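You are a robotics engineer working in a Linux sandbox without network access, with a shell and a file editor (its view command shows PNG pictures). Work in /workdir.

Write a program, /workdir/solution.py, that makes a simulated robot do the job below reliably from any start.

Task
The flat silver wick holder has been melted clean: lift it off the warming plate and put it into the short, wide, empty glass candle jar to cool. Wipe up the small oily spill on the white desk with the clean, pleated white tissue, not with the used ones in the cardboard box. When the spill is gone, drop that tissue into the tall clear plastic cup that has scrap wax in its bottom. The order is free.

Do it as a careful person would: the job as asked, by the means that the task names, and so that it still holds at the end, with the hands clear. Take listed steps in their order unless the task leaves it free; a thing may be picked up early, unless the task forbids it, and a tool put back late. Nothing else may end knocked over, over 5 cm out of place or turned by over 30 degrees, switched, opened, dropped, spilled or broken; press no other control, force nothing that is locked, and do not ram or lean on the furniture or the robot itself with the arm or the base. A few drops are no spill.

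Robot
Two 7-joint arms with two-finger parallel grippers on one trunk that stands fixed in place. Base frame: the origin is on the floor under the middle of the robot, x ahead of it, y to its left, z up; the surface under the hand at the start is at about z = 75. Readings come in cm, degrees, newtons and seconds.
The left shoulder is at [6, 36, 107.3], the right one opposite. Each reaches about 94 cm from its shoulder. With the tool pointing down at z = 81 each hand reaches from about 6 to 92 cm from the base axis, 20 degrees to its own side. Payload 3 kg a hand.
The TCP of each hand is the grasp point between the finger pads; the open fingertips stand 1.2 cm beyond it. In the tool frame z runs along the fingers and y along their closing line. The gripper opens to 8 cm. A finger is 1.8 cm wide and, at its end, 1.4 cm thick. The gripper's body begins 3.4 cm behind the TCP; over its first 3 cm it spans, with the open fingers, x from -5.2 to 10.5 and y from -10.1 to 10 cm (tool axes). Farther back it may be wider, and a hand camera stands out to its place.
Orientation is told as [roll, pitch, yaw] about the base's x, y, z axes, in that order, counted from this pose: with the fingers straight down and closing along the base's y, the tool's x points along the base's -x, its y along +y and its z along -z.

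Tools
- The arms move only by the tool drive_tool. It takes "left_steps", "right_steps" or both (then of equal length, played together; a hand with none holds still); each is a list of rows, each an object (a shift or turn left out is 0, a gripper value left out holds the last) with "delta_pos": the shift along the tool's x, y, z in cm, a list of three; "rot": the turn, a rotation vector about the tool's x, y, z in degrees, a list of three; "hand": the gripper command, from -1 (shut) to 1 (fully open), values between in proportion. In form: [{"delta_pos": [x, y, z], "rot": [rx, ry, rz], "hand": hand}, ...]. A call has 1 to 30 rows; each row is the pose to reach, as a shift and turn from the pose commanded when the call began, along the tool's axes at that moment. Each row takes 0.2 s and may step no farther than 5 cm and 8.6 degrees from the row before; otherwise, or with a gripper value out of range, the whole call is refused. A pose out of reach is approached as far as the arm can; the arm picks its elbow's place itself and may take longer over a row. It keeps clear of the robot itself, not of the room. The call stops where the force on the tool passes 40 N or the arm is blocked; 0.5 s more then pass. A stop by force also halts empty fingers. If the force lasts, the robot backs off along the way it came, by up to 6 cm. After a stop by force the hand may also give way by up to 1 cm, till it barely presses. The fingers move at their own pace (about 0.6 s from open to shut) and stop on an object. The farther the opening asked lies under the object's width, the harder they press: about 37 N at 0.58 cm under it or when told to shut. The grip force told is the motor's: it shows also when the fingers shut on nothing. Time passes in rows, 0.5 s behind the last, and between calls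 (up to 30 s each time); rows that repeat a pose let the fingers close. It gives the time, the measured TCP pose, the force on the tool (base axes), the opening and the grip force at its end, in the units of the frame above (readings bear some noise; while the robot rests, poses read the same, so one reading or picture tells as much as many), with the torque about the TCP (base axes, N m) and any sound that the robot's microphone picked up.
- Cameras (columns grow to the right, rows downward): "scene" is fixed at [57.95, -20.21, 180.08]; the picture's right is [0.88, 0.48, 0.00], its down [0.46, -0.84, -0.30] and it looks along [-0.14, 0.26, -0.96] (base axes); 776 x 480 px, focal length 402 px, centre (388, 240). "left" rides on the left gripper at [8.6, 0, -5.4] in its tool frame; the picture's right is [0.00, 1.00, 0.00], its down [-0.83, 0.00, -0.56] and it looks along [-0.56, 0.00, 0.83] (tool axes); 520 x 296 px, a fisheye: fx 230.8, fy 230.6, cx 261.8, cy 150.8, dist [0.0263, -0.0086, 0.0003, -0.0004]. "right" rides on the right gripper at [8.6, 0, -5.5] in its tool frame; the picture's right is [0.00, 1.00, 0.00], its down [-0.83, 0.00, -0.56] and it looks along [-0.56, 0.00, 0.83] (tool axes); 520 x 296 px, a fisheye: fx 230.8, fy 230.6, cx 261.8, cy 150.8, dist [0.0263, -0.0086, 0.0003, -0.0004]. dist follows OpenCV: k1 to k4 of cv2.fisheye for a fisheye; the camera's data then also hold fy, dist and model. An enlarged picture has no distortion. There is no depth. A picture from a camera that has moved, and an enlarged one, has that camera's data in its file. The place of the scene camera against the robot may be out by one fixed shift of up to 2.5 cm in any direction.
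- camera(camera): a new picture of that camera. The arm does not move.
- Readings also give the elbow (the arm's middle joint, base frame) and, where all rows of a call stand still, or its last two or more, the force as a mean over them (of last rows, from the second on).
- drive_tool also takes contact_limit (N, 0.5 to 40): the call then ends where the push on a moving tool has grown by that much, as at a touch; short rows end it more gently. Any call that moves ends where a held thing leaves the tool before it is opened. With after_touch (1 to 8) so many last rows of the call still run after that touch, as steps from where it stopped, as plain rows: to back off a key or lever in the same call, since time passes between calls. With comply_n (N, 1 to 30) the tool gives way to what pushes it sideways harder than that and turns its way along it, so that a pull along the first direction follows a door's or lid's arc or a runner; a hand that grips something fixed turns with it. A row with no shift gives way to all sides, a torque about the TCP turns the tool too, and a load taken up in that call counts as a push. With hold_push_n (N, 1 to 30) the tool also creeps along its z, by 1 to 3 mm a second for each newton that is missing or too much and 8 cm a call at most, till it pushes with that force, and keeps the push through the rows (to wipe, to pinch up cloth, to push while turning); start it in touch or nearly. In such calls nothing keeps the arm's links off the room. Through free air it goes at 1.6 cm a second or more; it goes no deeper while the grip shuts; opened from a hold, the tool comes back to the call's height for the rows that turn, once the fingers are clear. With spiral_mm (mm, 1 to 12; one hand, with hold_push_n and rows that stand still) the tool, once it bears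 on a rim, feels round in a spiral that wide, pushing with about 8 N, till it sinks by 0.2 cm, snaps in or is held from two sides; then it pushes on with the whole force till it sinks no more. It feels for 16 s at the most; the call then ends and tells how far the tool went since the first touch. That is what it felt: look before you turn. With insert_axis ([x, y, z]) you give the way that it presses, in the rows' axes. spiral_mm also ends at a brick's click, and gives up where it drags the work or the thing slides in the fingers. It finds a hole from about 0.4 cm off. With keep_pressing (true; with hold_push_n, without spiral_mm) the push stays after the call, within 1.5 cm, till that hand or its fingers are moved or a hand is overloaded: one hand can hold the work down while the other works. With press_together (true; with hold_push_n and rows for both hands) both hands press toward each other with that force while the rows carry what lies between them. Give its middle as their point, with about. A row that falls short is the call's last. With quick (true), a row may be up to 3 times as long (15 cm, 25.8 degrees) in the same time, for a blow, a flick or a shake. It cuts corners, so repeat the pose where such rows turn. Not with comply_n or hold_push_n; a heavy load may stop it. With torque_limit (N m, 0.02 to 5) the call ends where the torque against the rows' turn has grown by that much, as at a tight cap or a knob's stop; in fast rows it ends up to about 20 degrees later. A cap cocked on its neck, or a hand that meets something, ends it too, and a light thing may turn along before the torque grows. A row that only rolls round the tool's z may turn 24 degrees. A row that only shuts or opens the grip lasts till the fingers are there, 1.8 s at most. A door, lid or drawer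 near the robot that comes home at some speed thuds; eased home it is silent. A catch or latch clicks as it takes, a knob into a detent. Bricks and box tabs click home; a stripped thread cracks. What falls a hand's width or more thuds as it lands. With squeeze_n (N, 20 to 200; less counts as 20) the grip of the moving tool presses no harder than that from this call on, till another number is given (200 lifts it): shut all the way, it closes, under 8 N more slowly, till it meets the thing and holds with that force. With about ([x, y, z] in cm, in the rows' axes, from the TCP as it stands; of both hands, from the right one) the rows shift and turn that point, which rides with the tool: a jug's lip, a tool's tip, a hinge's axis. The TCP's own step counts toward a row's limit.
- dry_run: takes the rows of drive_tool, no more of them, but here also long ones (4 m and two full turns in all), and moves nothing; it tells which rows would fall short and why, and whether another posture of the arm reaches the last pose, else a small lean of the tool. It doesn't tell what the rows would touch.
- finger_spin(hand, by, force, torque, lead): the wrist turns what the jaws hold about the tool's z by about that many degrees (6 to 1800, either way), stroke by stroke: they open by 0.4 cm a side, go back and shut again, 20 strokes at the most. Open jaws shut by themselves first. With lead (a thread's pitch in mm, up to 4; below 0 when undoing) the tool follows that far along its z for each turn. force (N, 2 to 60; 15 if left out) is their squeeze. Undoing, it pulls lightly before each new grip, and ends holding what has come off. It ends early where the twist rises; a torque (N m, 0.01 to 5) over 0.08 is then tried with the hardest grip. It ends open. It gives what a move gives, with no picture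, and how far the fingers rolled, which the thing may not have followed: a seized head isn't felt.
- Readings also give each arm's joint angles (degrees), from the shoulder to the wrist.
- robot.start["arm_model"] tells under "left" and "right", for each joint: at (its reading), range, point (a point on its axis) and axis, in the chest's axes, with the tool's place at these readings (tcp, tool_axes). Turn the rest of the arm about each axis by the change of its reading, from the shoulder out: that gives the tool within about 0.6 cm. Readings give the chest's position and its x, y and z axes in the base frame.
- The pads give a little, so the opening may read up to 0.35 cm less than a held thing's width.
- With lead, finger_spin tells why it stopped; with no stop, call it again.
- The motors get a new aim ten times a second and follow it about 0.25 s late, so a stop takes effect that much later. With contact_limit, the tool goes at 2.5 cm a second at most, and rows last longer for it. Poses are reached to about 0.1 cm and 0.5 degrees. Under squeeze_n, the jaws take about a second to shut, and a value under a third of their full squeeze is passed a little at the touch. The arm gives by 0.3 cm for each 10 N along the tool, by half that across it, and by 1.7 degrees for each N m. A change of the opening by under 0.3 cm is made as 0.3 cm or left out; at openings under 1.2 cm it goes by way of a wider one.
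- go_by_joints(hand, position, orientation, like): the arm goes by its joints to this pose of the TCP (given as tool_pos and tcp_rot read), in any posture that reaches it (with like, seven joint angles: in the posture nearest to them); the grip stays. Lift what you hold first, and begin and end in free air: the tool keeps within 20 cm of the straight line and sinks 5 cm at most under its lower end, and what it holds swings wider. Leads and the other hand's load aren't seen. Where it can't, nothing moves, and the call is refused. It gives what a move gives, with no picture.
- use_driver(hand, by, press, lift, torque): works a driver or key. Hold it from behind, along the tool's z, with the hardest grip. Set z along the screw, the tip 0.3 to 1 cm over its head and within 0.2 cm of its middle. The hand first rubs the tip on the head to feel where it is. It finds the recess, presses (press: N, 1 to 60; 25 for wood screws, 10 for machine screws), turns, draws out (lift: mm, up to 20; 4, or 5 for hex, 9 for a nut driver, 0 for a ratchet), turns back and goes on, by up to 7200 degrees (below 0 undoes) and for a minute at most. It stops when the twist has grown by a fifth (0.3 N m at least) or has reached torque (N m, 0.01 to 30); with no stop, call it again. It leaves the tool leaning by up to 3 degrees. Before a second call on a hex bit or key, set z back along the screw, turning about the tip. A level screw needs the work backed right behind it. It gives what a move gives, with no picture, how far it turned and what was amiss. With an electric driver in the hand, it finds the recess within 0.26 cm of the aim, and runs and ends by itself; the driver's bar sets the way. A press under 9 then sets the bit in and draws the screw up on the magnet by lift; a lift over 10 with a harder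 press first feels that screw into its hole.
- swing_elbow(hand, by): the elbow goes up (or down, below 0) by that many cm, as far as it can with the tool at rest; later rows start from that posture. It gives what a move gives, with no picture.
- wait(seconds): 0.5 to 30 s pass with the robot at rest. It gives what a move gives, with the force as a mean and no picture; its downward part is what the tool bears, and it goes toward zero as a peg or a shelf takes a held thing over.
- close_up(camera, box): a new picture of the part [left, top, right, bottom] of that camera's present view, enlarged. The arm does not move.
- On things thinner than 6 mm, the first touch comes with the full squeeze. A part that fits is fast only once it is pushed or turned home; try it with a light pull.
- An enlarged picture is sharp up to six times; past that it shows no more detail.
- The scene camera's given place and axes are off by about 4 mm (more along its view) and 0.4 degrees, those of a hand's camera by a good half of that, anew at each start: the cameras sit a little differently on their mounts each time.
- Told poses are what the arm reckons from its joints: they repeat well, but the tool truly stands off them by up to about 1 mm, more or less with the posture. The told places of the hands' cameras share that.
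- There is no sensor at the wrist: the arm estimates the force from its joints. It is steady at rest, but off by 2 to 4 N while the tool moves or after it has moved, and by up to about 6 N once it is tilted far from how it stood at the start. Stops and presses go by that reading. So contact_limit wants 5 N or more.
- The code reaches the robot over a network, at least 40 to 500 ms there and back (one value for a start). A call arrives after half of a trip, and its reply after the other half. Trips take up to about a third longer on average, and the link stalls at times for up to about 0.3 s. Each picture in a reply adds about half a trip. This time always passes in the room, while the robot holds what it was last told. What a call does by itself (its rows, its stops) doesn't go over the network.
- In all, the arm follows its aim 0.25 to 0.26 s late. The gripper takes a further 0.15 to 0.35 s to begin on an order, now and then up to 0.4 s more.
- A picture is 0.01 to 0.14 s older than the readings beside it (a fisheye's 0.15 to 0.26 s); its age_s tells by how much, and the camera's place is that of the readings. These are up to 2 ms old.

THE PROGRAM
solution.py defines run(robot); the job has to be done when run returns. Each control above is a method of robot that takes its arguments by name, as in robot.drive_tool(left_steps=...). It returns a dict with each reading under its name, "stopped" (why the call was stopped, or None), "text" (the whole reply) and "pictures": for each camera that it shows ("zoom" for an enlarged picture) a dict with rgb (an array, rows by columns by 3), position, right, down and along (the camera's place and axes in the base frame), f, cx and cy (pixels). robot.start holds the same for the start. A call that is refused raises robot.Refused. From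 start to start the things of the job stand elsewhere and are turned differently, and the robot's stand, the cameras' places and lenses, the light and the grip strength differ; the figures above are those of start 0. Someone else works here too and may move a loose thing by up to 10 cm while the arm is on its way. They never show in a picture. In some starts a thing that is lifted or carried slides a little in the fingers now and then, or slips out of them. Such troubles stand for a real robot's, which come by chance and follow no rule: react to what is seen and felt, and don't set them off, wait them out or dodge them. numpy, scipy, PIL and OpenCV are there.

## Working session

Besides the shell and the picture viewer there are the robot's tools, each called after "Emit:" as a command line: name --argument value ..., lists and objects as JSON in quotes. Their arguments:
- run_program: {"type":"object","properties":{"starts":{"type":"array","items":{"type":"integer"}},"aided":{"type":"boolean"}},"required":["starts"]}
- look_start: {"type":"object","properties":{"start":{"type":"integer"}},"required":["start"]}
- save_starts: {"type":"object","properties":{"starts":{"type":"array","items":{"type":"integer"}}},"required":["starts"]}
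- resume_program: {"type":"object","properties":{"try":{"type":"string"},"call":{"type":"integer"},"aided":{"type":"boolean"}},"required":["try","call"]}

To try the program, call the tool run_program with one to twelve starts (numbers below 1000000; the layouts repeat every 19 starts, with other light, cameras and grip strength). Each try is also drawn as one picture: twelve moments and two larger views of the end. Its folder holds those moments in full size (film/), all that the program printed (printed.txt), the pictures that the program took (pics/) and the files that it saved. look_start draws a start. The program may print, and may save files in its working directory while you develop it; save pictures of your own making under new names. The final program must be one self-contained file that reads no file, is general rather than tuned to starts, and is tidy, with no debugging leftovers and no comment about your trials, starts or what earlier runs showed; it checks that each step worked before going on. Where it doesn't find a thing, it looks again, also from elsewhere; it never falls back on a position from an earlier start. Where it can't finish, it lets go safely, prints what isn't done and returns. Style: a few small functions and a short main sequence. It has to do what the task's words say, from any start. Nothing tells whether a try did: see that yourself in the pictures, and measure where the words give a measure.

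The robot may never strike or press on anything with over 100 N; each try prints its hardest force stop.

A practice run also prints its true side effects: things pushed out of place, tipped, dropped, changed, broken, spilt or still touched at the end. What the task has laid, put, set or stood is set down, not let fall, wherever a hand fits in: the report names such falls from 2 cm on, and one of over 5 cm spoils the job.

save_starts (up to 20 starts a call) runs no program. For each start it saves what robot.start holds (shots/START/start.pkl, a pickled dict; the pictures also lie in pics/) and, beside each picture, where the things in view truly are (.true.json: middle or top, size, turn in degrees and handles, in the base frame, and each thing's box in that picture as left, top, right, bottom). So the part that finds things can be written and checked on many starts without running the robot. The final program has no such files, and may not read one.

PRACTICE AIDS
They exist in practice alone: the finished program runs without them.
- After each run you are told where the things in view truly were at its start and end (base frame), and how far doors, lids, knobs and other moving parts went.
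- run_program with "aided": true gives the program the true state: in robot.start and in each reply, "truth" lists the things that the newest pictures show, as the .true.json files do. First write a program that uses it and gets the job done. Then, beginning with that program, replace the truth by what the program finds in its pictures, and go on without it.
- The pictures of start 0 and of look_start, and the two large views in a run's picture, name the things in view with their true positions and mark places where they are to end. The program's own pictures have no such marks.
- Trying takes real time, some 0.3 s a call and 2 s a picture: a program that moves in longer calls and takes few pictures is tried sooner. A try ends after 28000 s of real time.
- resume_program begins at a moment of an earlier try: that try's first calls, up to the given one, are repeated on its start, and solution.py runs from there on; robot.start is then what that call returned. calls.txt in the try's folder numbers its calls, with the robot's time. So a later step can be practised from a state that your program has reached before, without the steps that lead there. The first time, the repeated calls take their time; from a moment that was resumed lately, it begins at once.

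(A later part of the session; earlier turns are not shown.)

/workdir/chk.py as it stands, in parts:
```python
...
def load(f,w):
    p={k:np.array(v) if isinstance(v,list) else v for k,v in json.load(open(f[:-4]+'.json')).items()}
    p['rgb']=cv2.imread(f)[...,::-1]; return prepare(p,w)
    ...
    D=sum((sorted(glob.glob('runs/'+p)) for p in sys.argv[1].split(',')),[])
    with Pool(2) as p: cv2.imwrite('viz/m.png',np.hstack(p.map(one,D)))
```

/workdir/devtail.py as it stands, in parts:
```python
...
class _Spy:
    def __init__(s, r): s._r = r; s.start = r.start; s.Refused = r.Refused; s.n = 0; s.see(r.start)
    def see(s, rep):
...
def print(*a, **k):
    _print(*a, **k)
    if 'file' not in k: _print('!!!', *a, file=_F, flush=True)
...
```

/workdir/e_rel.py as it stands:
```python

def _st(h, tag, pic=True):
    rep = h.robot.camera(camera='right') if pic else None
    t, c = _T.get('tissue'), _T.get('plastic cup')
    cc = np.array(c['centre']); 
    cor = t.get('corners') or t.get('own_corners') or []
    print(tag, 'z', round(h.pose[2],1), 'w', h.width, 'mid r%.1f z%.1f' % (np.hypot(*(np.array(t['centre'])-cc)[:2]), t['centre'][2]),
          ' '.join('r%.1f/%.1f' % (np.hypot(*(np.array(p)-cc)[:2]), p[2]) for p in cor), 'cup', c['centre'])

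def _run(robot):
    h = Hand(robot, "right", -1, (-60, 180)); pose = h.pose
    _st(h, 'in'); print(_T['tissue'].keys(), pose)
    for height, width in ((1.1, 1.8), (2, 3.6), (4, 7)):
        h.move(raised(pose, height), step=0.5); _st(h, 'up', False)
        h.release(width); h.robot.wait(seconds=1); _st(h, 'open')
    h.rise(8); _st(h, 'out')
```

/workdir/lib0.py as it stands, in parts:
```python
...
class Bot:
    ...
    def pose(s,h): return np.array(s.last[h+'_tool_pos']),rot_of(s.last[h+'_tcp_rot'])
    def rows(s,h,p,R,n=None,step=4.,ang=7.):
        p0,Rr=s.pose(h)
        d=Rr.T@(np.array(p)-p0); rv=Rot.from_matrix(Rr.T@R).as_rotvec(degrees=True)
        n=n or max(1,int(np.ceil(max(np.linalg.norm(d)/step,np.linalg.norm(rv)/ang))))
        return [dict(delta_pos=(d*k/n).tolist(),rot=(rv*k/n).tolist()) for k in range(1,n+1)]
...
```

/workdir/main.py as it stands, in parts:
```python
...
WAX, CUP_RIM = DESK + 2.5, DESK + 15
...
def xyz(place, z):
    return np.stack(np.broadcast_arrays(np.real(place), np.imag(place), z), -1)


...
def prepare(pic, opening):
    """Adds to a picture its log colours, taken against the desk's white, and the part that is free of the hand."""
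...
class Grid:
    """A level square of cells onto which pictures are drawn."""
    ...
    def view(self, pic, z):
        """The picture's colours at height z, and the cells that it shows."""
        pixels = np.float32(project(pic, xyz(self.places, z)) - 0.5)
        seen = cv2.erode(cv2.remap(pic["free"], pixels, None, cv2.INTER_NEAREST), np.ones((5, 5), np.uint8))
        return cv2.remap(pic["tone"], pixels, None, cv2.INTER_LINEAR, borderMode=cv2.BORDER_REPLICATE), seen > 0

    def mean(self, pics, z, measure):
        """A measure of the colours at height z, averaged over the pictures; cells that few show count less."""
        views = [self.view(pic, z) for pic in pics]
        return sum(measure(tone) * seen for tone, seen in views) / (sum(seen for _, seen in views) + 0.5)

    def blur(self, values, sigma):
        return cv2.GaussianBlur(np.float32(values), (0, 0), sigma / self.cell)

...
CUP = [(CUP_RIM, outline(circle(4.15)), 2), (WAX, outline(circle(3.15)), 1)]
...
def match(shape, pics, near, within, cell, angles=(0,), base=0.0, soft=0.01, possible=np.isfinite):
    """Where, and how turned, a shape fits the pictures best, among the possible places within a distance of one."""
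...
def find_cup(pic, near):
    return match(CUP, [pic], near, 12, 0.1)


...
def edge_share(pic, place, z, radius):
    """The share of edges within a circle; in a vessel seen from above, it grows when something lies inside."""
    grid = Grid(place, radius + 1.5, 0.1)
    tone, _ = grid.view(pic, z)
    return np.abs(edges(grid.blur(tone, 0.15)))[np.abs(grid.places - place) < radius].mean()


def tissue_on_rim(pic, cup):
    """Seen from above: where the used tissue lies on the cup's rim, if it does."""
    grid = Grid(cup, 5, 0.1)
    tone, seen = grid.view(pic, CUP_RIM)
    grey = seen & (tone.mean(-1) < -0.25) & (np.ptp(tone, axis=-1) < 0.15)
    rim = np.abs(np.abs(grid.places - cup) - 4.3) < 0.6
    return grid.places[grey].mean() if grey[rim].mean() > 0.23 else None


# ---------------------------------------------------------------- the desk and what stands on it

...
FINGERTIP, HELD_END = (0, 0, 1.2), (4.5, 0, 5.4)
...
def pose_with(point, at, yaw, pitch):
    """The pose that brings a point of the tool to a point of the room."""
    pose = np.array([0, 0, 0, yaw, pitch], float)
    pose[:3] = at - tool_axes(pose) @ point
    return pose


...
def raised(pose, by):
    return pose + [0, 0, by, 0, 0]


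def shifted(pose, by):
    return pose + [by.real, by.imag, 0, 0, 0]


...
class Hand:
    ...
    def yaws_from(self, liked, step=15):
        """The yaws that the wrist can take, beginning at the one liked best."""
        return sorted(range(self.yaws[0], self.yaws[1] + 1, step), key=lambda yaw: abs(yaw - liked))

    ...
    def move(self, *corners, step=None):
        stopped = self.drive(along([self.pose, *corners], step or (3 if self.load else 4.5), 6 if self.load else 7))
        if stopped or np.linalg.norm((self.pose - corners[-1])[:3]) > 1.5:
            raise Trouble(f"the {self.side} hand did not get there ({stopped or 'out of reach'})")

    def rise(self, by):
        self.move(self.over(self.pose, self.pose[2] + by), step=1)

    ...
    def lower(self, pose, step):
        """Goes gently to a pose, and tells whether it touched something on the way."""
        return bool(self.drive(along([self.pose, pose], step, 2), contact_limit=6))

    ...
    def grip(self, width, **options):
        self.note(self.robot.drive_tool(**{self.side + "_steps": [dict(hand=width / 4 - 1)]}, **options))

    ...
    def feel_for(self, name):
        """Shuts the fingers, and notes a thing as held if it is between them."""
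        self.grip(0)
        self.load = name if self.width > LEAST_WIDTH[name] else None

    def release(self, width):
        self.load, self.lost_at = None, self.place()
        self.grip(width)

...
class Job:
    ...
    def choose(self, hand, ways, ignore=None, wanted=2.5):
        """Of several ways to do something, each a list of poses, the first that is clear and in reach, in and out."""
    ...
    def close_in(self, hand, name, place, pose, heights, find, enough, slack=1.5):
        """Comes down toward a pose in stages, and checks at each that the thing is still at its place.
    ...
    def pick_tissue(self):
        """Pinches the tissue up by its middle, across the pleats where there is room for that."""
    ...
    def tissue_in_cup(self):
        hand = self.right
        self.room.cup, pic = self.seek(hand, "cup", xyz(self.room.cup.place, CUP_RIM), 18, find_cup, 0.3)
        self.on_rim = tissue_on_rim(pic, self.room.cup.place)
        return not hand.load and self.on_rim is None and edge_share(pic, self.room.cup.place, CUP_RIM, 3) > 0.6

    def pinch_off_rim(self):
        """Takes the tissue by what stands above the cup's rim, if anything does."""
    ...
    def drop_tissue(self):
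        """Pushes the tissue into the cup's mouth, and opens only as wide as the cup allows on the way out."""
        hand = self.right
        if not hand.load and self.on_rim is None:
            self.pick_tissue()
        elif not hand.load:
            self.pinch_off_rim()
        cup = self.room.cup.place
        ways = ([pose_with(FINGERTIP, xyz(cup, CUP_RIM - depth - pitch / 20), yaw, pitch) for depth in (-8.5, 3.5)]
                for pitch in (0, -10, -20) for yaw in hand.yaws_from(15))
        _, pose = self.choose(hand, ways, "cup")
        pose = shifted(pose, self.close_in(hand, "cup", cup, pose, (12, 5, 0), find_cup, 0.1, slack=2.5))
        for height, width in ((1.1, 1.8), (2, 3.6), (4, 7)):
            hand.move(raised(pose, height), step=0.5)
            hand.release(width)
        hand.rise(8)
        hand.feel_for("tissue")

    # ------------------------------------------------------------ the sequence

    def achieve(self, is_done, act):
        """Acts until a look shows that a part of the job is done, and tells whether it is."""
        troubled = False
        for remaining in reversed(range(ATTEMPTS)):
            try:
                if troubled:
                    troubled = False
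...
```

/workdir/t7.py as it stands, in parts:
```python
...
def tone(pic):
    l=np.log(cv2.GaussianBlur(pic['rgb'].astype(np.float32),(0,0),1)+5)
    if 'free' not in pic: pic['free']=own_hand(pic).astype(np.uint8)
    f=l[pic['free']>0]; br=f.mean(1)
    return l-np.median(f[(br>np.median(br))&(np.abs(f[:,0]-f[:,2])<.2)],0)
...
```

Emit:
resume_program --try "035_start2048" --call 127 --aided true

```text
start 2048: the program crashed; ended at 239 s after 1 calls; force stops 0; side effects: tissue is still touched; picture: runs/038_start2048/film.png
truly, at the start (base frame, cm): waxy wick holder middle [62.3, 17.9, 86.6], turned 71.0 degrees; empty candle jar middle [41.6, 24.4, 79.4], turned -45.0 degrees; tissue middle [58.9, -12.7, 75.5], its own corners [[51.7, -11.7, 75.0], [57.5, -19.8, 75.2], [66.1, -13.8, 75.4], [60.1, -5.5, 75.0]], 85% lying open; plastic cup middle [78.1, -20.8, 82.5], turned 107.0 degrees; warming plate dial middle [55.2, 17.5, 79.5], turned to 0.0 degrees (shut 0.0, open 210.0); warming plate middle [64.1, 20.1, 80.6], turned -82.0 degrees; warming plate switch middle [66.8, 5.5, 80.6], turned to -0.0 degrees (shut 0.0, open 24.0); front box flap middle [87.1, 3.1, 97.4], turned to 181.1 degrees (shut 0.0, open 200.0)
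truly, at the end (base frame, cm): waxy wick holder middle [41.9, 24.1, 80.3], turned 106.0 degrees; empty candle jar middle [41.8, 24.8, 79.4], turned -46.0 degrees; tissue middle [77.9, -20.3, 86.7], its own corners [[76.8, -17.4, 88.4], [76.2, -22.7, 85.4], [80.1, -22.7, 84.9], [78.1, -17.7, 85.5]], 23% lying open; plastic cup middle [78.1, -20.8, 82.5], turned 107.0 degrees; dye bottle cap middle [101.4, -26.0, 81.1], turned -125.0 degrees; silicone stirrer middle [103.0, -22.6, 82.4], turned -116.0 degrees; dye bottle middle [101.4, -26.0, 78.6], turned -125.0 degrees; soft wad of shredded paper middle [96.3, -2.1, 89.8]; dye bottle cap middle [102.1, -29.2, 81.1], turned -96.0 degrees; front box flap middle [87.1, 3.1, 97.4], turned to 181.1 degrees (shut 0.0, open 200.0); dye bottle middle [102.1, -29.2, 78.6], turned -96.0 degrees; right box flap middle [100.5, -10.9, 100.2], turned to 136.1 degrees (shut 0.0, open 200.0); dye bottle cap middle [104.6, -26.0, 81.1], turned -90.0 degrees; clear caddy middle [104.6, -22.1, 78.1], turned -89.0 degrees; warming plate switch middle [66.8, 5.5, 80.6], turned to -0.0 degrees (shut 0.0, open 24.0); dye bottle middle [105.0, -29.1, 78.6], turned -90.0 degrees
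truly, parts that move: warming plate dial turns from 0 (shut) to 210 (open) degrees: 0 at the start, 0 to 0 on the way, 0 at the end; warming plate switch turns from 0 (shut) to 24 (open) degrees: -0 at the start, -0 to -0 on the way, -0 at the end; front box flap turns from 0 (shut) to 200 (open) degrees: 181.1 at the start, 181.1 to 181.1 on the way, 181.1 at the end; heat gun switch turns from 0 (shut) to 24 (open) degrees: -0 at the start, -0 to -0 on the way, -0 at the end; left box flap turns from 0 (shut) to 200 (open) degrees: 158.1 at the start, 158.1 to 158.1 on the way, 158.1 at the end; tare key slides from 0 (shut) to 2 (open) mm: -0 at the start, -0 to -0 on the way, -0 at the end; right box flap turns from 0 (shut) to 200 (open) degrees: 136.1 at the start, 136.1 to 136.1 on the way, 136.1 at the end
Traceback (most recent call last):
  File "solution.py", line 898, in run
    try: _run(_Spy(robot))
         ~~~~^^^^^^^^^^^^^
  File "solution.py", line 911, in _run
    _st(h, 'in'); print(_T['tissue'].keys(), pose)
    ~~~^^^^^^^^^
  File "solution.py", line 902, in _st
    rep = h.robot.camera(camera='right') if pic else None
          ~~~~~~~~~~~~~~^^^^^^^^^^^^^^^^
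  File "solution.py", line 870, in call
    _LOG.append(dict(n=s.n, chain=ch, side=h, pic=rep['pictures'][h], truth=dict(_T), now=[t['name'] for t in rep.get('truth') or []], pos=s.last[h + '_tool_pos'], rot=s.last[h + '_tcp_rot'], width=s.last[h + '_grip_width']))
                                                                                                                                           ~~~~~~^^^^^^^^^^^^^^^^^
TypeError: 'function' object is not subscriptable
```

```bash
cd /workdir && sed -i 's/s.n = 0; s.see(r.start)/s.n = 0; s.last = r.start; s.see(r.start)/' devtail.py && sed -i "s/^    h = Hand(robot, \"right\", -1, (-60, 180)); pose = h.pose/    h = Hand.__new__(Hand); h.__init__(type('R',(),dict(start=robot.wait(seconds=.5)))(), 'right', -1, (-60,180)); h.robot = robot; pose = h.pose/" e_rel.py && cat main.py devtail.py e_rel.py > solution.py
```

```text
(no output)
```

Emit:
resume_program --try "035_start2048" --call 127 --aided true

```text
start 2048: the program ran to its end; ended at 258 s after 16 calls; force stops 0; side effects: none; picture: runs/039_start2048/film.png
truly, at the start (base frame, cm): waxy wick holder middle [62.3, 17.9, 86.6], turned 71.0 degrees; empty candle jar middle [41.6, 24.4, 79.4], turned -45.0 degrees; tissue middle [58.9, -12.7, 75.5], its own corners [[51.7, -11.7, 75.0], [57.5, -19.8, 75.2], [66.1, -13.8, 75.4], [60.1, -5.5, 75.0]], 85% lying open; plastic cup middle [78.1, -20.8, 82.5], turned 107.0 degrees; warming plate dial middle [55.2, 17.5, 79.5], turned to 0.0 degrees (shut 0.0, open 210.0); warming plate middle [64.1, 20.1, 80.6], turned -82.0 degrees; warming plate switch middle [66.8, 5.5, 80.6], turned to -0.0 degrees (shut 0.0, open 24.0); front box flap middle [87.1, 3.1, 97.4], turned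 to 181.1 degrees (shut 0.0, open 200.0)
truly, at the end (base frame, cm): waxy wick holder middle [41.9, 24.1, 80.3], turned 106.0 degrees; empty candle jar middle [41.8, 24.8, 79.4], turned -46.0 degrees; tissue middle [77.1, -18.8, 86.7], its own corners [[76.2, -16.8, 90.3], [74.9, -21.4, 84.1], [78.0, -19.0, 81.2], [76.7, -17.4, 88.9]], 12% lying open; plastic cup middle [78.1, -20.8, 82.5], turned 107.0 degrees; right box flap middle [100.5, -10.9, 100.2], turned to 136.1 degrees (shut 0.0, open 200.0); front box flap middle [87.1, 3.1, 97.4], turned to 181.1 degrees (shut 0.0, open 200.0); dye bottle cap middle [101.4, -21.1, 81.1], turned -54.0 degrees; dye bottle cap middle [101.4, -26.0, 81.1], turned -125.0 degrees; silicone stirrer middle [103.0, -22.6, 82.4], turned -116.0 degrees; dye bottle middle [101.4, -21.1, 78.6], turned -54.0 degrees; dye bottle cap middle [104.4, -19.6, 81.1], turned -78.0 degrees; dye bottle middle [101.4, -26.0, 78.6], turned -125.0 degrees; dye bottle cap middle [104.6, -26.0, 81.1], turned -90.0 degrees; pressed bale of shredded paper middle [104.2, -1.7, 90.9], turned -88.0 degrees; dye bottle middle [102.1, -29.2, 78.6], turned -96.0 degrees; warming plate switch middle [66.8, 5.5, 80.6], turned to -0.0 degrees (shut 0.0, open 24.0)
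truly, parts that move: warming plate dial turns from 0 (shut) to 210 (open) degrees: 0 at the start, 0 to 0 on the way, 0 at the end; warming plate switch turns from 0 (shut) to 24 (open) degrees: -0 at the start, -0 to -0 on the way, -0 at the end; front box flap turns from 0 (shut) to 200 (open) degrees: 181.1 at the start, 181.1 to 181.1 on the way, 181.1 at the end; right box flap turns from 0 (shut) to 200 (open) degrees: 136.1 at the start, 136.1 to 136.1 on the way, 136.1 at the end
in z 87.7 w 0.24 mid r0.5 z86.7 r3.5/86.4 r3.6/88.4 r3.6/86.9 r3.2/86.2 cup [78.1, -20.8, 82.5]
dict_keys(['name', 'centre', 'corners', 'top_z', 'own_corners', 'lies_open']) [ 77.82 -20.61  87.67  15.3   -0.1 ]
up z 88.8 w 0.24 mid r0.5 z87.7 r3.6/86.9 r3.8/88.8 r3.5/87.8 r3.2/87.2 cup [78.1, -20.8, 82.5]
open z 88.8 w 1.82 mid r1.5 z86.2 r3.4/85.9 r3.5/87.2 r3.6/87.9 r3.3/84.0 cup [78.1, -20.8, 82.5]
up z 89.7 w 1.82 mid r1.7 z86.2 r1.9/87.1 r3.6/87.7 r3.6/88.0 r3.3/84.0 cup [78.1, -20.8, 82.5]
open z 89.7 w 3.62 mid r2.1 z86.2 r3.4/85.8 r3.6/87.8 r3.7/88.0 r3.2/84.0 cup [78.0, -20.7, 82.6]
up z 91.7 w 3.62 mid r2.3 z86.9 r3.4/85.8 r4.4/91.0 r3.4/84.8 r3.3/84.1 cup [78.1, -20.8, 82.5]
open z 91.7 w 7.01 mid r2.3 z86.8 r3.4/85.7 r5.2/90.0 r3.3/84.1 r1.0/85.5 cup [78.1, -20.8, 82.5]
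out z 99.6 w 7.01 mid r2.2 z86.7 r3.4/85.6 r4.7/90.5 r3.4/84.7 r3.3/84.1 cup [78.1, -20.8, 82.5]
```

```bash
cd /workdir && cat > e_rel.py <<'E'

def _st(h, tag, pic=False):
    rep = h.robot.camera(camera='right') if pic else None
    t, c = _T.get('tissue'), _T.get('plastic cup')
    cc = np.array(c['centre']); d = complex(*(np.array(t['centre'])-cc)[:2])
    print(tag, 'z%.1f w%.1f' % (h.pose[2], h.width), 'mid r%.1f a%.0f z%.1f top %.1f' % (abs(d), np.angle(d, 1), t['centre'][2], t['top_z']),
          ' '.join('%.1f/%.1f' % (np.hypot(*(np.array(p)-cc)[:2]), p[2]) for p in t['own_corners']), 'cup', *c['centre'])
    return d

def _hand(robot):
    h = Hand(type('R',(),dict(start=robot.wait(seconds=.5)))(), 'right', -1, (-60,180)); h.robot = robot
    robot.camera(camera='right')
    return h
E
cat > e_r1.py <<'E'

def _run(robot):
    h = _hand(robot); pose = h.pose
    _st(h, 'in')
    h.move(raised(pose, 1.1), step=0.5); h.release(1.8); _st(h, 'open')
    for a in (60, -60, 0):
        h.move(raised(pose, 1.1) + [0,0,0,a,0]); _st(h, 'turn')
    h.move(raised(pose, 7), step=.5); d = _st(h, 'out', True)
    h.grip(0); _st(h, 'shut')
    p = shifted(raised(pose, -0.7), d / abs(d) * 1.0)
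    h.move(raised(p, 7)); print(h.lower(p, .5)); _st(h, 'poke')
    h.move(raised(p, 9), step=.5); _st(h, 'out', True)
E
cat main.py devtail.py e_rel.py e_r1.py > solution.py
```

```text
(no output)
```

Emit:
resume_program --try "035_start2048" --call 127 --aided true

```text
start 2048: the program ran to its end; ended at 268 s after 14 calls; force stops 0; side effects: none; picture: runs/040_start2048/film.png
truly, at the start (base frame, cm): waxy wick holder middle [62.3, 17.9, 86.6], turned 71.0 degrees; empty candle jar middle [41.6, 24.4, 79.4], turned -45.0 degrees; tissue middle [58.9, -12.7, 75.5], its own corners [[51.7, -11.7, 75.0], [57.5, -19.8, 75.2], [66.1, -13.8, 75.4], [60.1, -5.5, 75.0]], 85% lying open; plastic cup middle [78.1, -20.8, 82.5], turned 107.0 degrees; warming plate dial middle [55.2, 17.5, 79.5], turned to 0.0 degrees (shut 0.0, open 210.0); warming plate middle [64.1, 20.1, 80.6], turned -82.0 degrees; warming plate switch middle [66.8, 5.5, 80.6], turned to -0.0 degrees (shut 0.0, open 24.0); front box flap middle [87.1, 3.1, 97.4], turned to 181.1 degrees (shut 0.0, open 200.0)
truly, at the end (base frame, cm): waxy wick holder middle [41.9, 24.1, 80.3], turned 106.0 degrees; empty candle jar middle [41.8, 24.8, 79.4], turned -46.0 degrees; tissue middle [77.1, -19.4, 81.1], its own corners [[77.3, -17.9, 85.4], [74.9, -21.1, 81.7], [76.4, -18.6, 77.4], [78.0, -17.7, 81.6]], 11% lying open; plastic cup middle [78.1, -20.8, 82.5], turned 107.0 degrees; front box flap middle [87.1, 3.1, 97.4], turned to 181.1 degrees (shut 0.0, open 200.0); right box flap middle [100.5, -10.9, 100.2], turned to 136.1 degrees (shut 0.0, open 200.0); dye bottle cap middle [101.4, -21.1, 81.1], turned -54.0 degrees; dye bottle cap middle [101.4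, -26.0, 81.1], turned -125.0 degrees; silicone stirrer middle [103.0, -22.6, 82.4], turned -116.0 degrees; dye bottle middle [101.4, -21.1, 78.6], turned -54.0 degrees; dye bottle cap middle [102.1, -29.2, 81.1], turned -96.0 degrees; dye bottle middle [101.4, -26.0, 78.6], turned -125.0 degrees; warming plate switch middle [66.8, 5.5, 80.6], turned to -0.0 degrees (shut 0.0, open 24.0); dye bottle cap middle [104.6, -26.0, 81.1], turned -90.0 degrees; dye bottle middle [102.1, -29.2, 78.6], turned -96.0 degrees; dye bottle middle [104.4, -19.6, 78.6], turned -78.0 degrees
truly, parts that move: warming plate dial turns from 0 (shut) to 210 (open) degrees: 0 at the start, 0 to 0 on the way, 0 at the end; warming plate switch turns from 0 (shut) to 24 (open) degrees: -0 at the start, -0 to -0 on the way, -0 at the end; front box flap turns from 0 (shut) to 200 (open) degrees: 181.1 at the start, 181.1 to 181.1 on the way, 181.1 at the end; right box flap turns from 0 (shut) to 200 (open) degrees: 136.1 at the start, 136.1 to 136.1 on the way, 136.1 at the end
in z87.7 w0.2 mid r0.5 a112 z86.7 top 88.4 3.6/88.4 2.7/85.4 2.8/84.9 3.1/85.5 cup 78.1 -20.8 82.5
open z88.8 w1.8 mid r1.5 a118 z86.2 top 89.1 3.8/89.1 3.3/84.0 0.8/81.5 3.4/86.2 cup 78.1 -20.8 82.5
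turn z88.8 w1.8 mid r1.8 a158 z85.8 top 89.5 3.4/89.5 3.3/83.9 1.2/80.9 3.1/86.8 cup 78.1 -20.8 82.5
turn z88.8 w1.8 mid r1.8 a128 z81.2 top 85.4 3.0/85.4 3.2/81.8 2.8/77.4 3.1/81.6 cup 78.1 -20.8 82.5
turn z88.7 w1.8 mid r1.8 a128 z81.2 top 85.4 3.0/85.4 3.2/81.8 2.8/77.4 3.1/81.6 cup 78.1 -20.8 82.5
out z94.7 w1.8 mid r1.8 a128 z81.2 top 85.4 3.0/85.4 3.2/81.8 2.8/77.4 3.1/81.6 cup 78.1 -20.8 82.5
shut z94.7 w0.0 mid r1.8 a128 z81.2 top 85.4 3.0/85.4 3.2/81.8 2.8/77.4 3.1/81.6 cup 78.1 -20.8 82.5
False
poke z87.0 w0.0 mid r1.8 a128 z81.2 top 85.4 3.0/85.4 3.2/81.8 2.8/77.4 3.0/81.6 cup 78.1 -20.7 82.5
out z95.9 w0.0 mid r1.7 a126 z81.1 top 85.4 3.0/85.4 3.2/81.7 2.8/77.4 3.1/81.6 cup 78.1 -20.8 82.5
```

Emit:
resume_program --try "035_start2044" --call 145 --aided true

```text
start 2044: the program ran to its end; ended at 251 s after 14 calls; force stops 0; side effects: none; picture: runs/041_start2044/film.png
truly, at the start (base frame, cm): waxy wick holder middle [71.0, 15.7, 86.6], turned -58.0 degrees; empty candle jar middle [36.1, -0.3, 79.4], turned 53.0 degrees; tissue middle [63.9, -12.7, 75.5], its own corners [[56.7, -11.7, 75.0], [62.5, -19.8, 75.2], [71.1, -13.8, 75.4], [65.1, -5.5, 75.0]], 85% lying open; plastic cup middle [88.5, -28.3, 82.5], turned -124.0 degrees; warming plate middle [69.1, 20.1, 80.6], turned -82.0 degrees; front box flap middle [92.1, 3.1, 97.4], turned to 181.1 degrees (shut 0.0, open 200.0); warming plate dial middle [60.2, 17.5, 79.5], turned to 0.0 degrees (shut 0.0, open 210.0); warming plate switch middle [71.8, 5.5, 80.6], turned to -0.0 degrees (shut 0.0, open 24.0); used tissue middle [97.8, 2.9, 95.9], its own corners [[95.9, 3.3, 98.5], [96.5, 1.3, 97.9], [101.2, -0.5, 94.3], [97.9, 7.4, 95.4]], 90% lying open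; left box flap middle [104.4, 19.0, 98.8], turned to 158.1 degrees (shut 0.0, open 200.0); pressed bale of shredded paper middle [100.7, 8.8, 90.4], turned -88.0 degrees; used tissue middle [105.3, 7.9, 95.1], its own corners [[100.4, 9.9, 95.0], [99.8, 3.0, 93.8], [113.0, 5.7, 95.0], [110.1, 14.8, 95.2]], 100% lying open; tare key middle [91.8, 22.9, 76.8], slid to -0.0 (shut 0.0, open 0.2)
truly, at the end (base frame, cm): waxy wick holder middle [35.7, -0.1, 80.3], turned -44.0 degrees; empty candle jar middle [36.2, -0.5, 79.4], turned 54.0 degrees; tissue middle [88.2, -28.1, 78.5], its own corners [[86.0, -26.6, 80.6], [88.8, -28.4, 77.4], [91.1, -29.4, 80.0], [87.2, -26.2, 77.4]], 19% lying open; plastic cup middle [88.5, -28.3, 82.5], turned -124.0 degrees; dye bottle cap middle [106.4, -26.0, 81.1], turned -125.0 degrees; dye bottle cap middle [107.1, -29.2, 81.1], turned -96.0 degrees; right box flap middle [105.5, -10.9, 100.2], turned to 136.1 degrees (shut 0.0, open 200.0); dye bottle cap middle [106.4, -21.1, 81.1], turned -54.0 degrees; silicone stirrer middle [108.0, -22.6, 82.4], turned -116.0 degrees; dye bottle middle [106.4, -26.0, 78.6], turned -125.0 degrees; dye bottle cap middle [109.6, -26.0, 81.1], turned -90.0 degrees; dye bottle middle [107.1, -29.2, 78.6], turned -96.0 degrees; dye bottle cap middle [110.0, -29.1, 81.1], turned -90.0 degrees; dye bottle middle [106.4, -21.1, 78.6], turned -54.0 degrees; dye bottle cap middle [109.4, -19.6, 81.1], turned -78.0 degrees; dye bottle middle [109.6, -26.0, 78.6], turned -90.0 degrees
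truly, parts that move: front box flap turns from 0 (shut) to 200 (open) degrees: 181.1 at the start, 181.1 to 181.1 on the way, 181.1 at the end; warming plate dial turns from 0 (shut) to 210 (open) degrees: 0 at the start, 0 to 0 on the way, 0 at the end; warming plate switch turns from 0 (shut) to 24 (open) degrees: -0 at the start, -0 to -0 on the way, -0 at the end; left box flap turns from 0 (shut) to 200 (open) degrees: 158.1 at the start, 158.1 to 158.1 on the way, 158.1 at the end; tare key slides from 0 (shut) to 2 (open) mm: -0 at the start, -0 to -0 on the way, -0 at the end; heat gun switch turns from 0 (shut) to 24 (open) degrees: -0 at the start, -0 to -0 on the way, -0 at the end; right box flap turns from 0 (shut) to 200 (open) degrees: 136.1 at the start, 136.1 to 136.1 on the way, 136.1 at the end
in z88.1 w0.2 mid r0.1 a90 z87.4 top 89.6 2.2/85.3 3.3/85.9 3.7/88.3 2.6/86.3 cup 88.5 -28.3 82.5
open z89.2 w1.8 mid r0.1 a90 z88.3 top 89.9 3.1/86.6 3.5/86.8 3.6/88.7 3.1/87.5 cup 88.5 -28.3 82.5
turn z89.2 w1.8 mid r0.3 a135 z87.0 top 88.0 3.6/86.9 3.6/86.9 3.5/87.6 2.8/86.5 cup 88.5 -28.3 82.5
turn z89.2 w1.8 mid r0.4 a146 z78.5 top 81.0 3.0/80.6 0.3/77.4 2.8/80.0 2.5/77.4 cup 88.5 -28.3 82.5
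turn z89.2 w1.8 mid r0.4 a146 z78.5 top 81.0 3.0/80.6 0.3/77.4 2.8/80.0 2.5/77.4 cup 88.5 -28.3 82.5
out z95.2 w1.8 mid r0.4 a146 z78.5 top 81.0 3.0/80.6 0.3/77.4 2.8/80.0 2.5/77.4 cup 88.5 -28.3 82.5
shut z95.2 w0.0 mid r0.4 a146 z78.5 top 81.0 3.0/80.6 0.3/77.4 2.8/80.0 2.5/77.4 cup 88.5 -28.3 82.5
False
poke z87.4 w0.0 mid r0.4 a146 z78.5 top 81.0 3.0/80.6 0.3/77.4 2.8/80.0 2.5/77.4 cup 88.5 -28.3 82.5
out z96.5 w0.0 mid r0.4 a146 z78.5 top 81.0 3.0/80.6 0.3/77.4 2.8/80.0 2.5/77.4 cup 88.5 -28.3 82.5
```

Emit:
resume_program --try "035_start2050" --call 127 --aided true

```text
start 2050: the program ran to its end; ended at 297 s after 14 calls; force stops 0; side effects: none; picture: runs/042_start2050/film.png
truly, at the start (base frame, cm): waxy wick holder middle [69.8, 23.3, 86.6], turned -122.0 degrees; empty candle jar middle [37.6, 2.3, 79.4], turned 99.0 degrees; tissue middle [63.9, -12.7, 75.5], its own corners [[56.7, -11.7, 75.0], [62.5, -19.8, 75.2], [71.1, -13.8, 75.4], [65.1, -5.5, 75.0]], 85% lying open; plastic cup middle [77.1, -10.4, 82.5], turned 142.0 degrees; warming plate middle [69.1, 20.1, 80.6], turned -82.0 degrees; warming plate dial middle [60.2, 17.5, 79.5], turned to 0.0 degrees (shut 0.0, open 210.0); front box flap middle [92.1, 3.1, 97.4], turned to 181.1 degrees (shut 0.0, open 200.0)
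truly, at the end (base frame, cm): waxy wick holder middle [37.5, 2.1, 80.3], turned -122.0 degrees; empty candle jar middle [38.0, 2.5, 79.4], turned 100.0 degrees; tissue middle [77.1, -9.8, 78.6], its own corners [[78.4, -8.8, 80.2], [74.1, -10.4, 79.9], [78.4, -7.7, 78.7], [78.0, -7.8, 79.6]], 18% lying open; plastic cup middle [77.1, -10.4, 82.5], turned 142.0 degrees; front box flap middle [92.1, 3.1, 97.4], turned to 181.1 degrees (shut 0.0, open 200.0); warming plate switch middle [71.8, 5.6, 80.6], turned to -0.0 degrees (shut 0.0, open 24.0); used tissue middle [97.8, 2.9, 95.9], its own corners [[95.9, 3.3, 98.5], [96.5, 1.3, 97.9], [101.2, -0.5, 94.3], [97.9, 7.5, 95.4]], 90% lying open; soft wad of shredded paper middle [101.3, -2.1, 89.8]; right box flap middle [105.5, -10.8, 100.2], turned to 136.1 degrees (shut 0.0, open 200.0); pressed bale of shredded paper middle [100.7, 8.8, 90.4], turned -88.0 degrees; cardboard box middle [105.0, 3.6, 86.0], turned -88.0 degrees; pressed bale of shredded paper middle [109.2, -1.6, 90.9], turned -88.0 degrees; used tissue middle [105.3, 7.9, 95.1], its own corners [[100.4, 9.9, 95.0], [99.8, 3.0, 93.8], [113.0, 5.8, 95.0], [110.1, 14.8, 95.2]], 100% lying open; warming plate middle [69.1, 20.1, 80.6], turned -82.0 degrees; dye bottle cap middle [106.4, -21.1, 81.1], turned -54.0 degrees; warming plate dial middle [60.2, 17.5, 79.5], turned to 0.0 degrees (shut 0.0, open 210.0)
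truly, parts that move: warming plate dial turns from 0 (shut) to 210 (open) degrees: 0 at the start, 0 to 0 on the way, 0 at the end; front box flap turns from 0 (shut) to 200 (open) degrees: 181.1 at the start, 181.1 to 181.1 on the way, 181.1 at the end; warming plate switch turns from 0 (shut) to 24 (open) degrees: -0 at the start, -0 to -0 on the way, -0 at the end; heat gun switch turns from 0 (shut) to 24 (open) degrees: -0 at the start, -0 to -0 on the way, -0 at the end; left box flap turns from 0 (shut) to 200 (open) degrees: 158.1 at the start, 158.1 to 158.1 on the way, 158.1 at the end; tare key slides from 0 (shut) to 2 (open) mm: -0 at the start, -0 to -0 on the way, -0 at the end; right box flap turns from 0 (shut) to 200 (open) degrees: 136.1 at the start, 136.1 to 136.1 on the way, 136.1 at the end
in z87.7 w0.2 mid r0.4 a117 z86.7 top 88.5 3.6/88.0 3.2/85.7 2.8/85.1 2.9/85.3 cup 77.1 -10.4 82.5
open z88.8 w1.8 mid r0.6 a90 z78.6 top 80.4 2.0/80.2 3.0/79.9 3.0/78.7 2.8/79.6 cup 77.1 -10.4 82.5
turn z88.8 w1.8 mid r0.6 a90 z78.6 top 80.4 2.1/80.2 3.0/79.9 3.0/78.7 2.8/79.6 cup 77.1 -10.4 82.5
turn z88.8 w1.8 mid r0.6 a90 z78.6 top 80.4 2.1/80.2 3.0/79.9 3.0/78.7 2.8/79.6 cup 77.1 -10.4 82.5
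turn z88.8 w1.8 mid r0.6 a90 z78.6 top 80.4 2.1/80.2 3.0/79.9 3.0/78.7 2.8/79.6 cup 77.1 -10.4 82.5
out z94.7 w1.8 mid r0.6 a90 z78.6 top 80.4 2.1/80.2 3.0/79.9 3.0/78.7 2.8/79.6 cup 77.1 -10.4 82.5
shut z94.7 w0.0 mid r0.6 a90 z78.6 top 80.4 2.1/80.2 3.0/79.9 3.0/78.7 2.8/79.6 cup 77.1 -10.4 82.5
False
poke z87.0 w0.0 mid r0.6 a90 z78.6 top 80.4 2.1/80.2 3.0/79.9 3.0/78.7 2.8/79.6 cup 77.1 -10.4 82.5
out z96.0 w0.0 mid r0.6 a90 z78.6 top 80.4 2.1/80.2 3.0/79.9 3.0/78.7 2.8/79.6 cup 77.1 -10.4 82.5
```

```bash
cd /workdir && cat t33.py t34.py | head -70; cat e_rim.py
```

```text
import glob,pickle,os,numpy as np
from main import *
if not os.path.exists('cuppics.pkl'):
    out=[]
    for d in sorted(glob.glob('runs/0[123]*_start*')):
        try: L=pickle.load(open(d+'/log.pkl','rb'))
        except Exception: continue
        if not L or not isinstance(L[0],dict): continue
        for k,e in enumerate(L):
            if 'tissue_in_cup' in e['chain'] and 'survey' not in e['chain'] and 'plastic cup' in e['truth']:
                out.append((d[5:],k,e))
    pickle.dump(out,open('cuppics.pkl','wb'))
rows=[]
for d,k,e in pickle.load(open('cuppics.pkl','rb')):
    pic=prepare(e['pic'],e['width']); cup=complex(*e['truth']['plastic cup']['centre'][:2]); t=e['truth']['tissue']['centre']
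    cup=find_cup(pic,cup).place
    held=0.06<e['width']<1
    dist=abs(complex(*t[:2])-cup)
    state='held' if held else 'desk' if dist>5 or t[2]<77 else 'rim' if t[2]>88 else 'in'
    grid=Grid(cup,7,0.1); distance=np.abs(grid.places-cup)
    r=[]
    for z,rad,bl,soft in ((CUP_RIM,3.3,.1,.02),(CUP_RIM,3.3,.15,.01),(CUP_RIM,3.0,.15,.01),(CUP_RIM,3.3,.15,.02),(CUP_RIM,3.0,.1,.02),(CUP_RIM,3.3,.1,.03),(WAX,2.4,.15,.01)):
        tone,seen=grid.view(pic,z)
        r+=[np.abs(edges(grid.blur(tone,bl),soft))[distance<rad].mean()]
    rows.append((state,d,k,r))
for s in ('held','desk','rim','in'):
    R=np.array([r for st,_,_,r in rows if st==s]); print(s,len(R)); print(' min',R.min(0).round(2)); print(' p10',np.percentile(R,10,axis=0).round(2)); print(' p90',np.percentile(R,90,axis=0).round(2)); print(' max',R.max(0).round(2))
for st,d,k,r in rows:
    if d.endswith('2017') or d=='025_start8': print(st,d,k,np.round(r,2))
import pickle,numpy as np,ast,re
from main import *
R={}
for d,k,e in pickle.load(open('cuppics.pkl','rb')):
    pic=prepare(e['pic'],e['width']); cup=complex(*e['truth']['plastic cup']['centre'][:2]); t=e['truth']['tissue']['centre']
    cup=find_cup(pic,cup).place
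    state='held' if 0.06<e['width']<1 else 'desk' if abs(complex(*t[:2])-cup)>5 or t[2]<77 else 'rim' if t[2]>88 else 'in'
    R.setdefault(state,[]).append((edge_share(pic,cup,CUP_RIM,3),tissue_on_rim(pic,cup) is not None))
for s,r in R.items(): r=np.array(r); print(s,len(r),r[:,0].min().round(2),r[:,0].max().round(2),'on rim',r[:,1].sum())
src=open('main.py').read()
names={n.name for n in ast.walk(ast.parse(src)) if isinstance(n,(ast.FunctionDef,ast.ClassDef))}|set(re.findall(r'\b[A-Z][A-Z_]{2,}\b',src))
print('used once:',[n for n in names if len(re.findall(r'\b'+n+r'\b',src))<2])

def _run(robot):
    job = Job(robot)
    job.right.lost_at = job.right.place()
    print(job.achieve(job.tissue_in_cup, job.drop_tissue), job.achieve(job.hands_clear, job.withdraw))
```

```bash
cd /workdir && cat > t42.py <<'E'
import pickle,glob,numpy as np,cv2
from main import *
from chk import load
items=[]
for d,k,e in pickle.load(open('cuppics.pkl','rb')):
    pic=prepare(e['pic'],e['width']); cup=complex(*e['truth']['plastic cup']['centre'][:2]); t=e['truth']['tissue']
    cup=find_cup(pic,cup).place; c=t['centre']
    state='held' if 0.06<e['width']<1 else 'desk' if abs(complex(*c[:2])-cup)>5 or c[2]<77 else 'high' if t['top_z']>88.5 else 'in'
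    items.append((state,f"{d[:3]}_{d[9:]} {t['top_z']}",pic,cup))
for d in sorted(glob.glob('runs/03[045]_*')):
    f=[f for f in sorted(glob.glob(d+'/pics/*.png'))][-1]; pic=load(f,0)
    cup=match(CUP,[pic],complex(*pic['position'][:2]),16,.1)
    if cup.score>.3: items.append(('high' if d.endswith('2048') else 'in',d[5:8]+'_'+d[14:],pic,cup.place))
pickle.dump(items,open('cup2.pkl','wb'))
E
python3 t42.py; cat > t43.py <<'E'
import pickle,numpy as np,cv2
from main import *
I=pickle.load(open('cup2.pkl','rb')); rows=[]
for s,d,pic,cup in I:
    grid=Grid(cup,6,.1); tone,seen=grid.view(pic,CUP_RIM); dist=np.abs(grid.places-cup)
    grey=seen&(tone.mean(-1)<-.25)&(np.ptp(tone,axis=-1)<.15)
    ang=np.angle(grid.places-cup,1); r=[]
    for a,b in ((3.2,3.8),(3.4,4.0),(3.6,4.2),(2.8,4.0)):
        ring=(dist>a)&(dist<b); r.append(max(grey[ring&(np.abs((ang-c+180)%360-180)<15)].mean() for c in range(0,360,10)))
    ring=(dist>3.4)&(dist<4.0); r.append(grey[ring].mean())
    im=np.uint8(np.clip(np.exp(tone[...,::-1])*200,0,255)); im[grey&~ndimage.binary_erosion(grey)]=(0,0,255)
    cv2.putText(im,d,(1,10),0,.33,(255,0,0),1); cv2.putText(im,f'{s} {r[1]:.2f}',(1,118),0,.33,(255,0,0),1)
    rows.append((s,r,im))
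for s in ('held','desk','high','in'):
    R=np.array([r for st,r,_ in rows if st==s]); print(s,len(R),'min',R.min(0).round(2),'p90',np.percentile(R,90,axis=0).round(2),'max',R.max(0).round(2))
ims=[im for s,r,im in rows if s=='high'][:13]+[im for s,r,im in sorted(rows,key=lambda x:-x[1][1]) if s!='high']
ims=ims[:39]
cv2.imwrite('viz/m.png',np.vstack([np.hstack(ims[k:k+13]) for k in range(0,39,13)]))
E
python3 t43.py
```

```text
held 45 min [0.   0.01 0.13 0.   0.  ] p90 [0.48 0.61 0.62 0.44 0.14] max [1.   0.9  0.8  0.94 0.29]
desk 21 min [0.   0.08 0.07 0.04 0.01] p90 [1.   0.99 0.86 0.99 0.15] max [1.   1.   0.98 1.   0.2 ]
high 8 min [0.61 0.67 0.65 0.76 0.12] p90 [1.   1.   1.   1.   0.32] max [1.   1.   1.   1.   0.32]
in 71 min [0. 0. 0. 0. 0.] p90 [0.61 0.72 0.65 0.63 0.22] max [1.   1.   0.92 0.86 0.35]
```

View /workdir/viz/m.png

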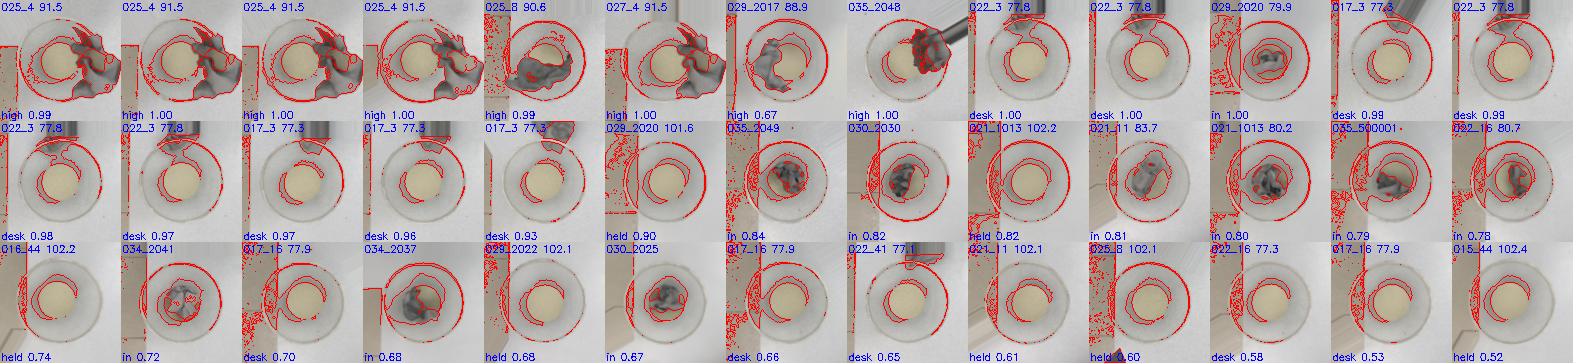

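```bash
cd /workdir && cat > t43.py <<'E'
import pickle,numpy as np,cv2
from main import *
I=pickle.load(open('cup2.pkl','rb')); rows=[]
for s,d,pic,cup in I:
    grid=Grid(cup,6,.1); tone,seen=grid.view(pic,CUP_RIM); dist=np.abs(grid.places-cup); tone=grid.blur(tone,.1); r=[]
    for th,pp,a,b in ((-.3,.1,3.3,4.3),(-.4,.15,3.3,4.3),(-.4,.15,3.3,3.9),(-.45,.2,3.3,3.9),(-.45,.15,3.5,4.5),(-.5,.15,3.3,4.3),(-.4,.15,3.0,4.0)):
        grey=seen&(tone.mean(-1)<th)&(np.ptp(tone,axis=-1)<pp)
        r.append(grey[(dist>a)&(dist<b)].mean())
    rows.append((s,r,d))
for s in ('held','desk','in'):
    R=np.array([r for st,r,_ in rows if st==s]); print(s,len(R),'p90',np.percentile(R,90,axis=0).round(3),'max',R.max(0).round(3))
for s,r,d in rows:
    if s=='high' or r[2]>.02: print(s,d,np.round(r,3))
E
python3 t43.py
```

```text
held 45 p90 [0.019 0.    0.    0.    0.    0.    0.   ] max [0.051 0.    0.    0.    0.    0.    0.   ]
desk 21 p90 [0.09  0.071 0.088 0.068 0.06  0.039 0.074] max [0.097 0.072 0.091 0.07  0.062 0.042 0.081]
in 71 p90 [0.025 0.001 0.    0.    0.    0.    0.   ] max [0.09  0.006 0.01  0.006 0.002 0.002 0.03 ]
desk 017_3 77.3 [0.08  0.033 0.045 0.034 0.024 0.009 0.036]
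desk 017_3 77.3 [0.056 0.018 0.03  0.011 0.01  0.    0.02 ]
desk 017_3 77.3 [0.081 0.053 0.075 0.046 0.026 0.018 0.062]
desk 017_3 77.3 [0.074 0.041 0.059 0.037 0.028 0.014 0.043]
desk 022_3 77.8 [0.085 0.067 0.08  0.066 0.057 0.037 0.069]
desk 022_3 77.8 [0.092 0.07  0.09  0.07  0.061 0.042 0.078]
desk 022_3 77.8 [0.09  0.071 0.088 0.068 0.06  0.038 0.074]
desk 022_3 77.8 [0.089 0.072 0.082 0.065 0.058 0.039 0.07 ]
desk 022_3 77.8 [0.097 0.071 0.091 0.07  0.062 0.042 0.081]
high 025_4 91.5 [0.207 0.197 0.236 0.217 0.12  0.134 0.242]
high 025_4 91.5 [0.209 0.197 0.23  0.22  0.117 0.132 0.239]
high 025_4 91.5 [0.2   0.2   0.235 0.25  0.121 0.129 0.241]
high 025_4 91.5 [0.211 0.132 0.165 0.154 0.077 0.099 0.182]
high 025_8 90.6 [0.097 0.066 0.076 0.067 0.044 0.05  0.087]
high 027_4 91.5 [0.22  0.15  0.191 0.192 0.096 0.107 0.189]
high 029_2017 88.9 [0.041 0.001 0.002 0.001 0.    0.    0.034]
high 035_2048 [0.161 0.161 0.199 0.186 0.1   0.123 0.203]
```

```bash
cd /workdir && cp main.py main_v5.py && python3 - <<'E'
s=open('main.py').read()
old=s[s.index('def tissue_on_rim'):s.index('# ---------------------------------------------------------------- the desk and what')]
new='''def tissue_on_rim(pic, cup, share):
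    """Seen from above: where the used tissue hangs at the cup's rim, if it hides that share of it."""
    grid = Grid(cup, 5, 0.1)
    tone = grid.blur(grid.view(pic, CUP_RIM)[0], 0.1)
    grey = (tone.mean(-1) < -0.4) & (np.ptp(tone, axis=-1) < 0.15)
    rim = np.abs(np.abs(grid.places - cup) - 3.6) < 0.3
    return grid.places[grey].mean() if grey[rim].mean() > share else None


'''
s=s.replace(old,new)
s=s.replace('''        self.on_rim = tissue_on_rim(pic, self.room.cup.place)
        return not hand.load and self.on_rim is None and edge_share(pic, self.room.cup.place, CUP_RIM, 3) > 0.6
''','''        inside = edge_share(pic, self.room.cup.place, CUP_RIM, 3) > 0.6
        self.on_rim = tissue_on_rim(pic, self.room.cup.place, 0.04 if inside else 0.12)
        return inside and self.on_rim is None and not hand.load
''')
old=s[s.index('        """Pushes the tissue into the cup'):s.index('    # ------------------------------------------------------------ the sequence')]
new='''        """Pushes the tissue into the cup's mouth, twists it off the fingers and opens as wide as the cup allows."""
        hand = self.right
        if not hand.load and self.on_rim is None:
            self.pick_tissue()
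        elif not hand.load:
            self.pinch_off_rim()
        cup = self.room.cup.place
        ways = ([pose_with(FINGERTIP, xyz(cup, CUP_RIM - depth - pitch / 20), yaw + turn, pitch)
                 for depth, turn in ((-8.5, 0), (3.5, 0), (2.4, 0), (2.4, twist), (2.4, -twist), (2.4, 0))]
                for twist in (60, 30, 0) for pitch in (0, -10, -20) for yaw in hand.yaws_from(15))
        _, deepest, *twists = self.choose(hand, ways, "cup")
        shift = self.close_in(hand, "cup", cup, deepest, (12, 5, 0), find_cup, 0.1, slack=2.5)
        hand.move(shifted(twists[0], shift), step=0.5)
        hand.release(1.8)
        hand.move(*(shifted(pose, shift) for pose in twists))
        for height, width in ((0.9, 3.6), (2, 7)):
            hand.move(raised(hand.pose, height), step=0.5)
            hand.grip(width)
        hand.rise(8)
        hand.feel_for("tissue")

'''
s=s.replace(old,new)
open('main.py','w').write(s)
E
cat inj.py; cat > t44.py <<'E'
import glob,re
for f in sorted(glob.glob('runs/*/log.txt')):
    L=open(f).read().split('\n')
    for i,l in enumerate(L):
        if 'FORCED' in l and 'holder' in l:
            m=[x for x in L[i:i+14] if 'moved waxy' in x]
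            print(f[5:-8], l[:70], '|', m[-1].split('->')[1] if m else '')
E
python3 t44.py | cut -c1-150
```

```text
# ================= dev: forced drops
import random as _rnd
class _Drop:
    def __init__(s, r, plan): s._r = r; s.start = r.start; s.Refused = r.Refused; s.plan = plan; s.w = {}
    def __getattr__(s, name): return getattr(s._r, name)
    def drive_tool(s, **kw):
        h = 'left' if 'left_steps' in kw else 'right'; rows = kw[h + '_steps']; ch = _chain()
        if s.plan and ch.endswith(s.plan[0][0]) and 'hand' not in rows[0] and 0.1 < s.w.get(h, 0) < 3:
            _, frac = s.plan.pop(0)
            kw[h + '_steps'] = rows[:max(1, int(len(rows) * frac))]
            s._r.drive_tool(**kw)
            if h == 'right' and 'hold_push_n' in kw: s._r.drive_tool(right_steps=[dict(delta_pos=[0, 0, -1], hand=.5), dict(delta_pos=[0, 0, -4], hand=.5)])
            s._r.drive_tool(**{h + '_steps': [dict(hand=.2)] * 4})
            rep = dict(s._r.drive_tool(**{h + '_steps': [dict(hand=-1)]})); rep['stopped'] = 'FORCED DROP'
        else: rep = s._r.drive_tool(**kw)
        s.w[h] = rep[h + '_grip_width']
        return rep
def run(robot):
    rnd = _rnd.Random(str(robot.start['left_tool_pos']) + SALT)
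    try: _run(_Spy(_Drop(robot, PLAN(rnd))))
    finally: _pk.dump(_LOG, open('log.pkl', 'wb'))
017_start11 50 79s achieve/place_holder/close_in/travel left 20  [49.84, 5.6, 98.9 | 
017_start12 51 76s achieve/place_holder/close_in/travel left 20  [55.53, 12.24, 99 | 
017_start16 49 89s achieve/place_holder/close_in/travel left 24  [56.27, 14.18, 98 | 
017_start3 48 74s achieve/place_holder/close_in/travel left 17  [48.39, 17.52, 99 | 
017_start7 48 83s achieve/place_holder/close_in/travel left 17  [50.9, 10.99, 99. | 
017_start9 51 80s achieve/place_holder/close_in/travel left 20  [55.9, 28.19, 98. | 
022_start16 48 84s achieve/place_holder/close_in/travel left 24  [58.86, 14.31, 98 | 
022_start3 48 74s achieve/place_holder/close_in/travel left 17  [53.41, 20.71, 99 | 
022_start40 64 101s achieve/place_holder/close_in/travel left 17  [54.81, 31.32, 9 | 
022_start41 48 78s achieve/place_holder/close_in/travel left 17  [51.48, 18.94, 98 | 
022_start7 48 83s achieve/place_holder/close_in/travel left 17  [53.49, 11.84, 98 | 
022_start9 51 76s achieve/place_holder/close_in/travel left 20  [58.56, 26.52, 98 | 
023_start3 48 74s achieve/place_holder/close_in/travel left 17  [53.4, 20.71, 99. | 
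023_start41 48 76s achieve/place_holder/close_in/travel left 17  [51.36, 18.89, 99 | 
023_start9 52 78s achieve/place_holder/close_in/travel left 20  [58.56, 26.63, 99 | 
024_start3 48 70s achieve/place_holder/close_in/travel left 17  [53.43, 20.61, 98 | 
024_start41 92 152s achieve/place_holder/close_in/travel left 17  [51.89, 18.86, 9 | 
024_start9 51 73s achieve/place_holder/close_in/travel left 20  [58.49, 26.49, 99 | 
025_start0 50 92s achieve/place_holder/close_in/travel left 17  [47.91, 22.4, 98. | 
025_start1 50 93s achieve/place_holder/close_in/travel left 17  [51.36, 20.03, 99 | 
025_start4 48 74s achieve/place_holder/close_in/travel left 17  [56.31, 23.15, 99 | 
025_start5 64 114s achieve/place_holder/close_in/travel left 17  [53.54, 20.52, 9 | 
025_start6 51 80s achieve/place_holder/close_in/travel left 17  [56.96, 6.16, 99. | 
025_start8 48 90s achieve/place_holder/close_in/travel left 17  [61.88, 18.01, 98 | 
```

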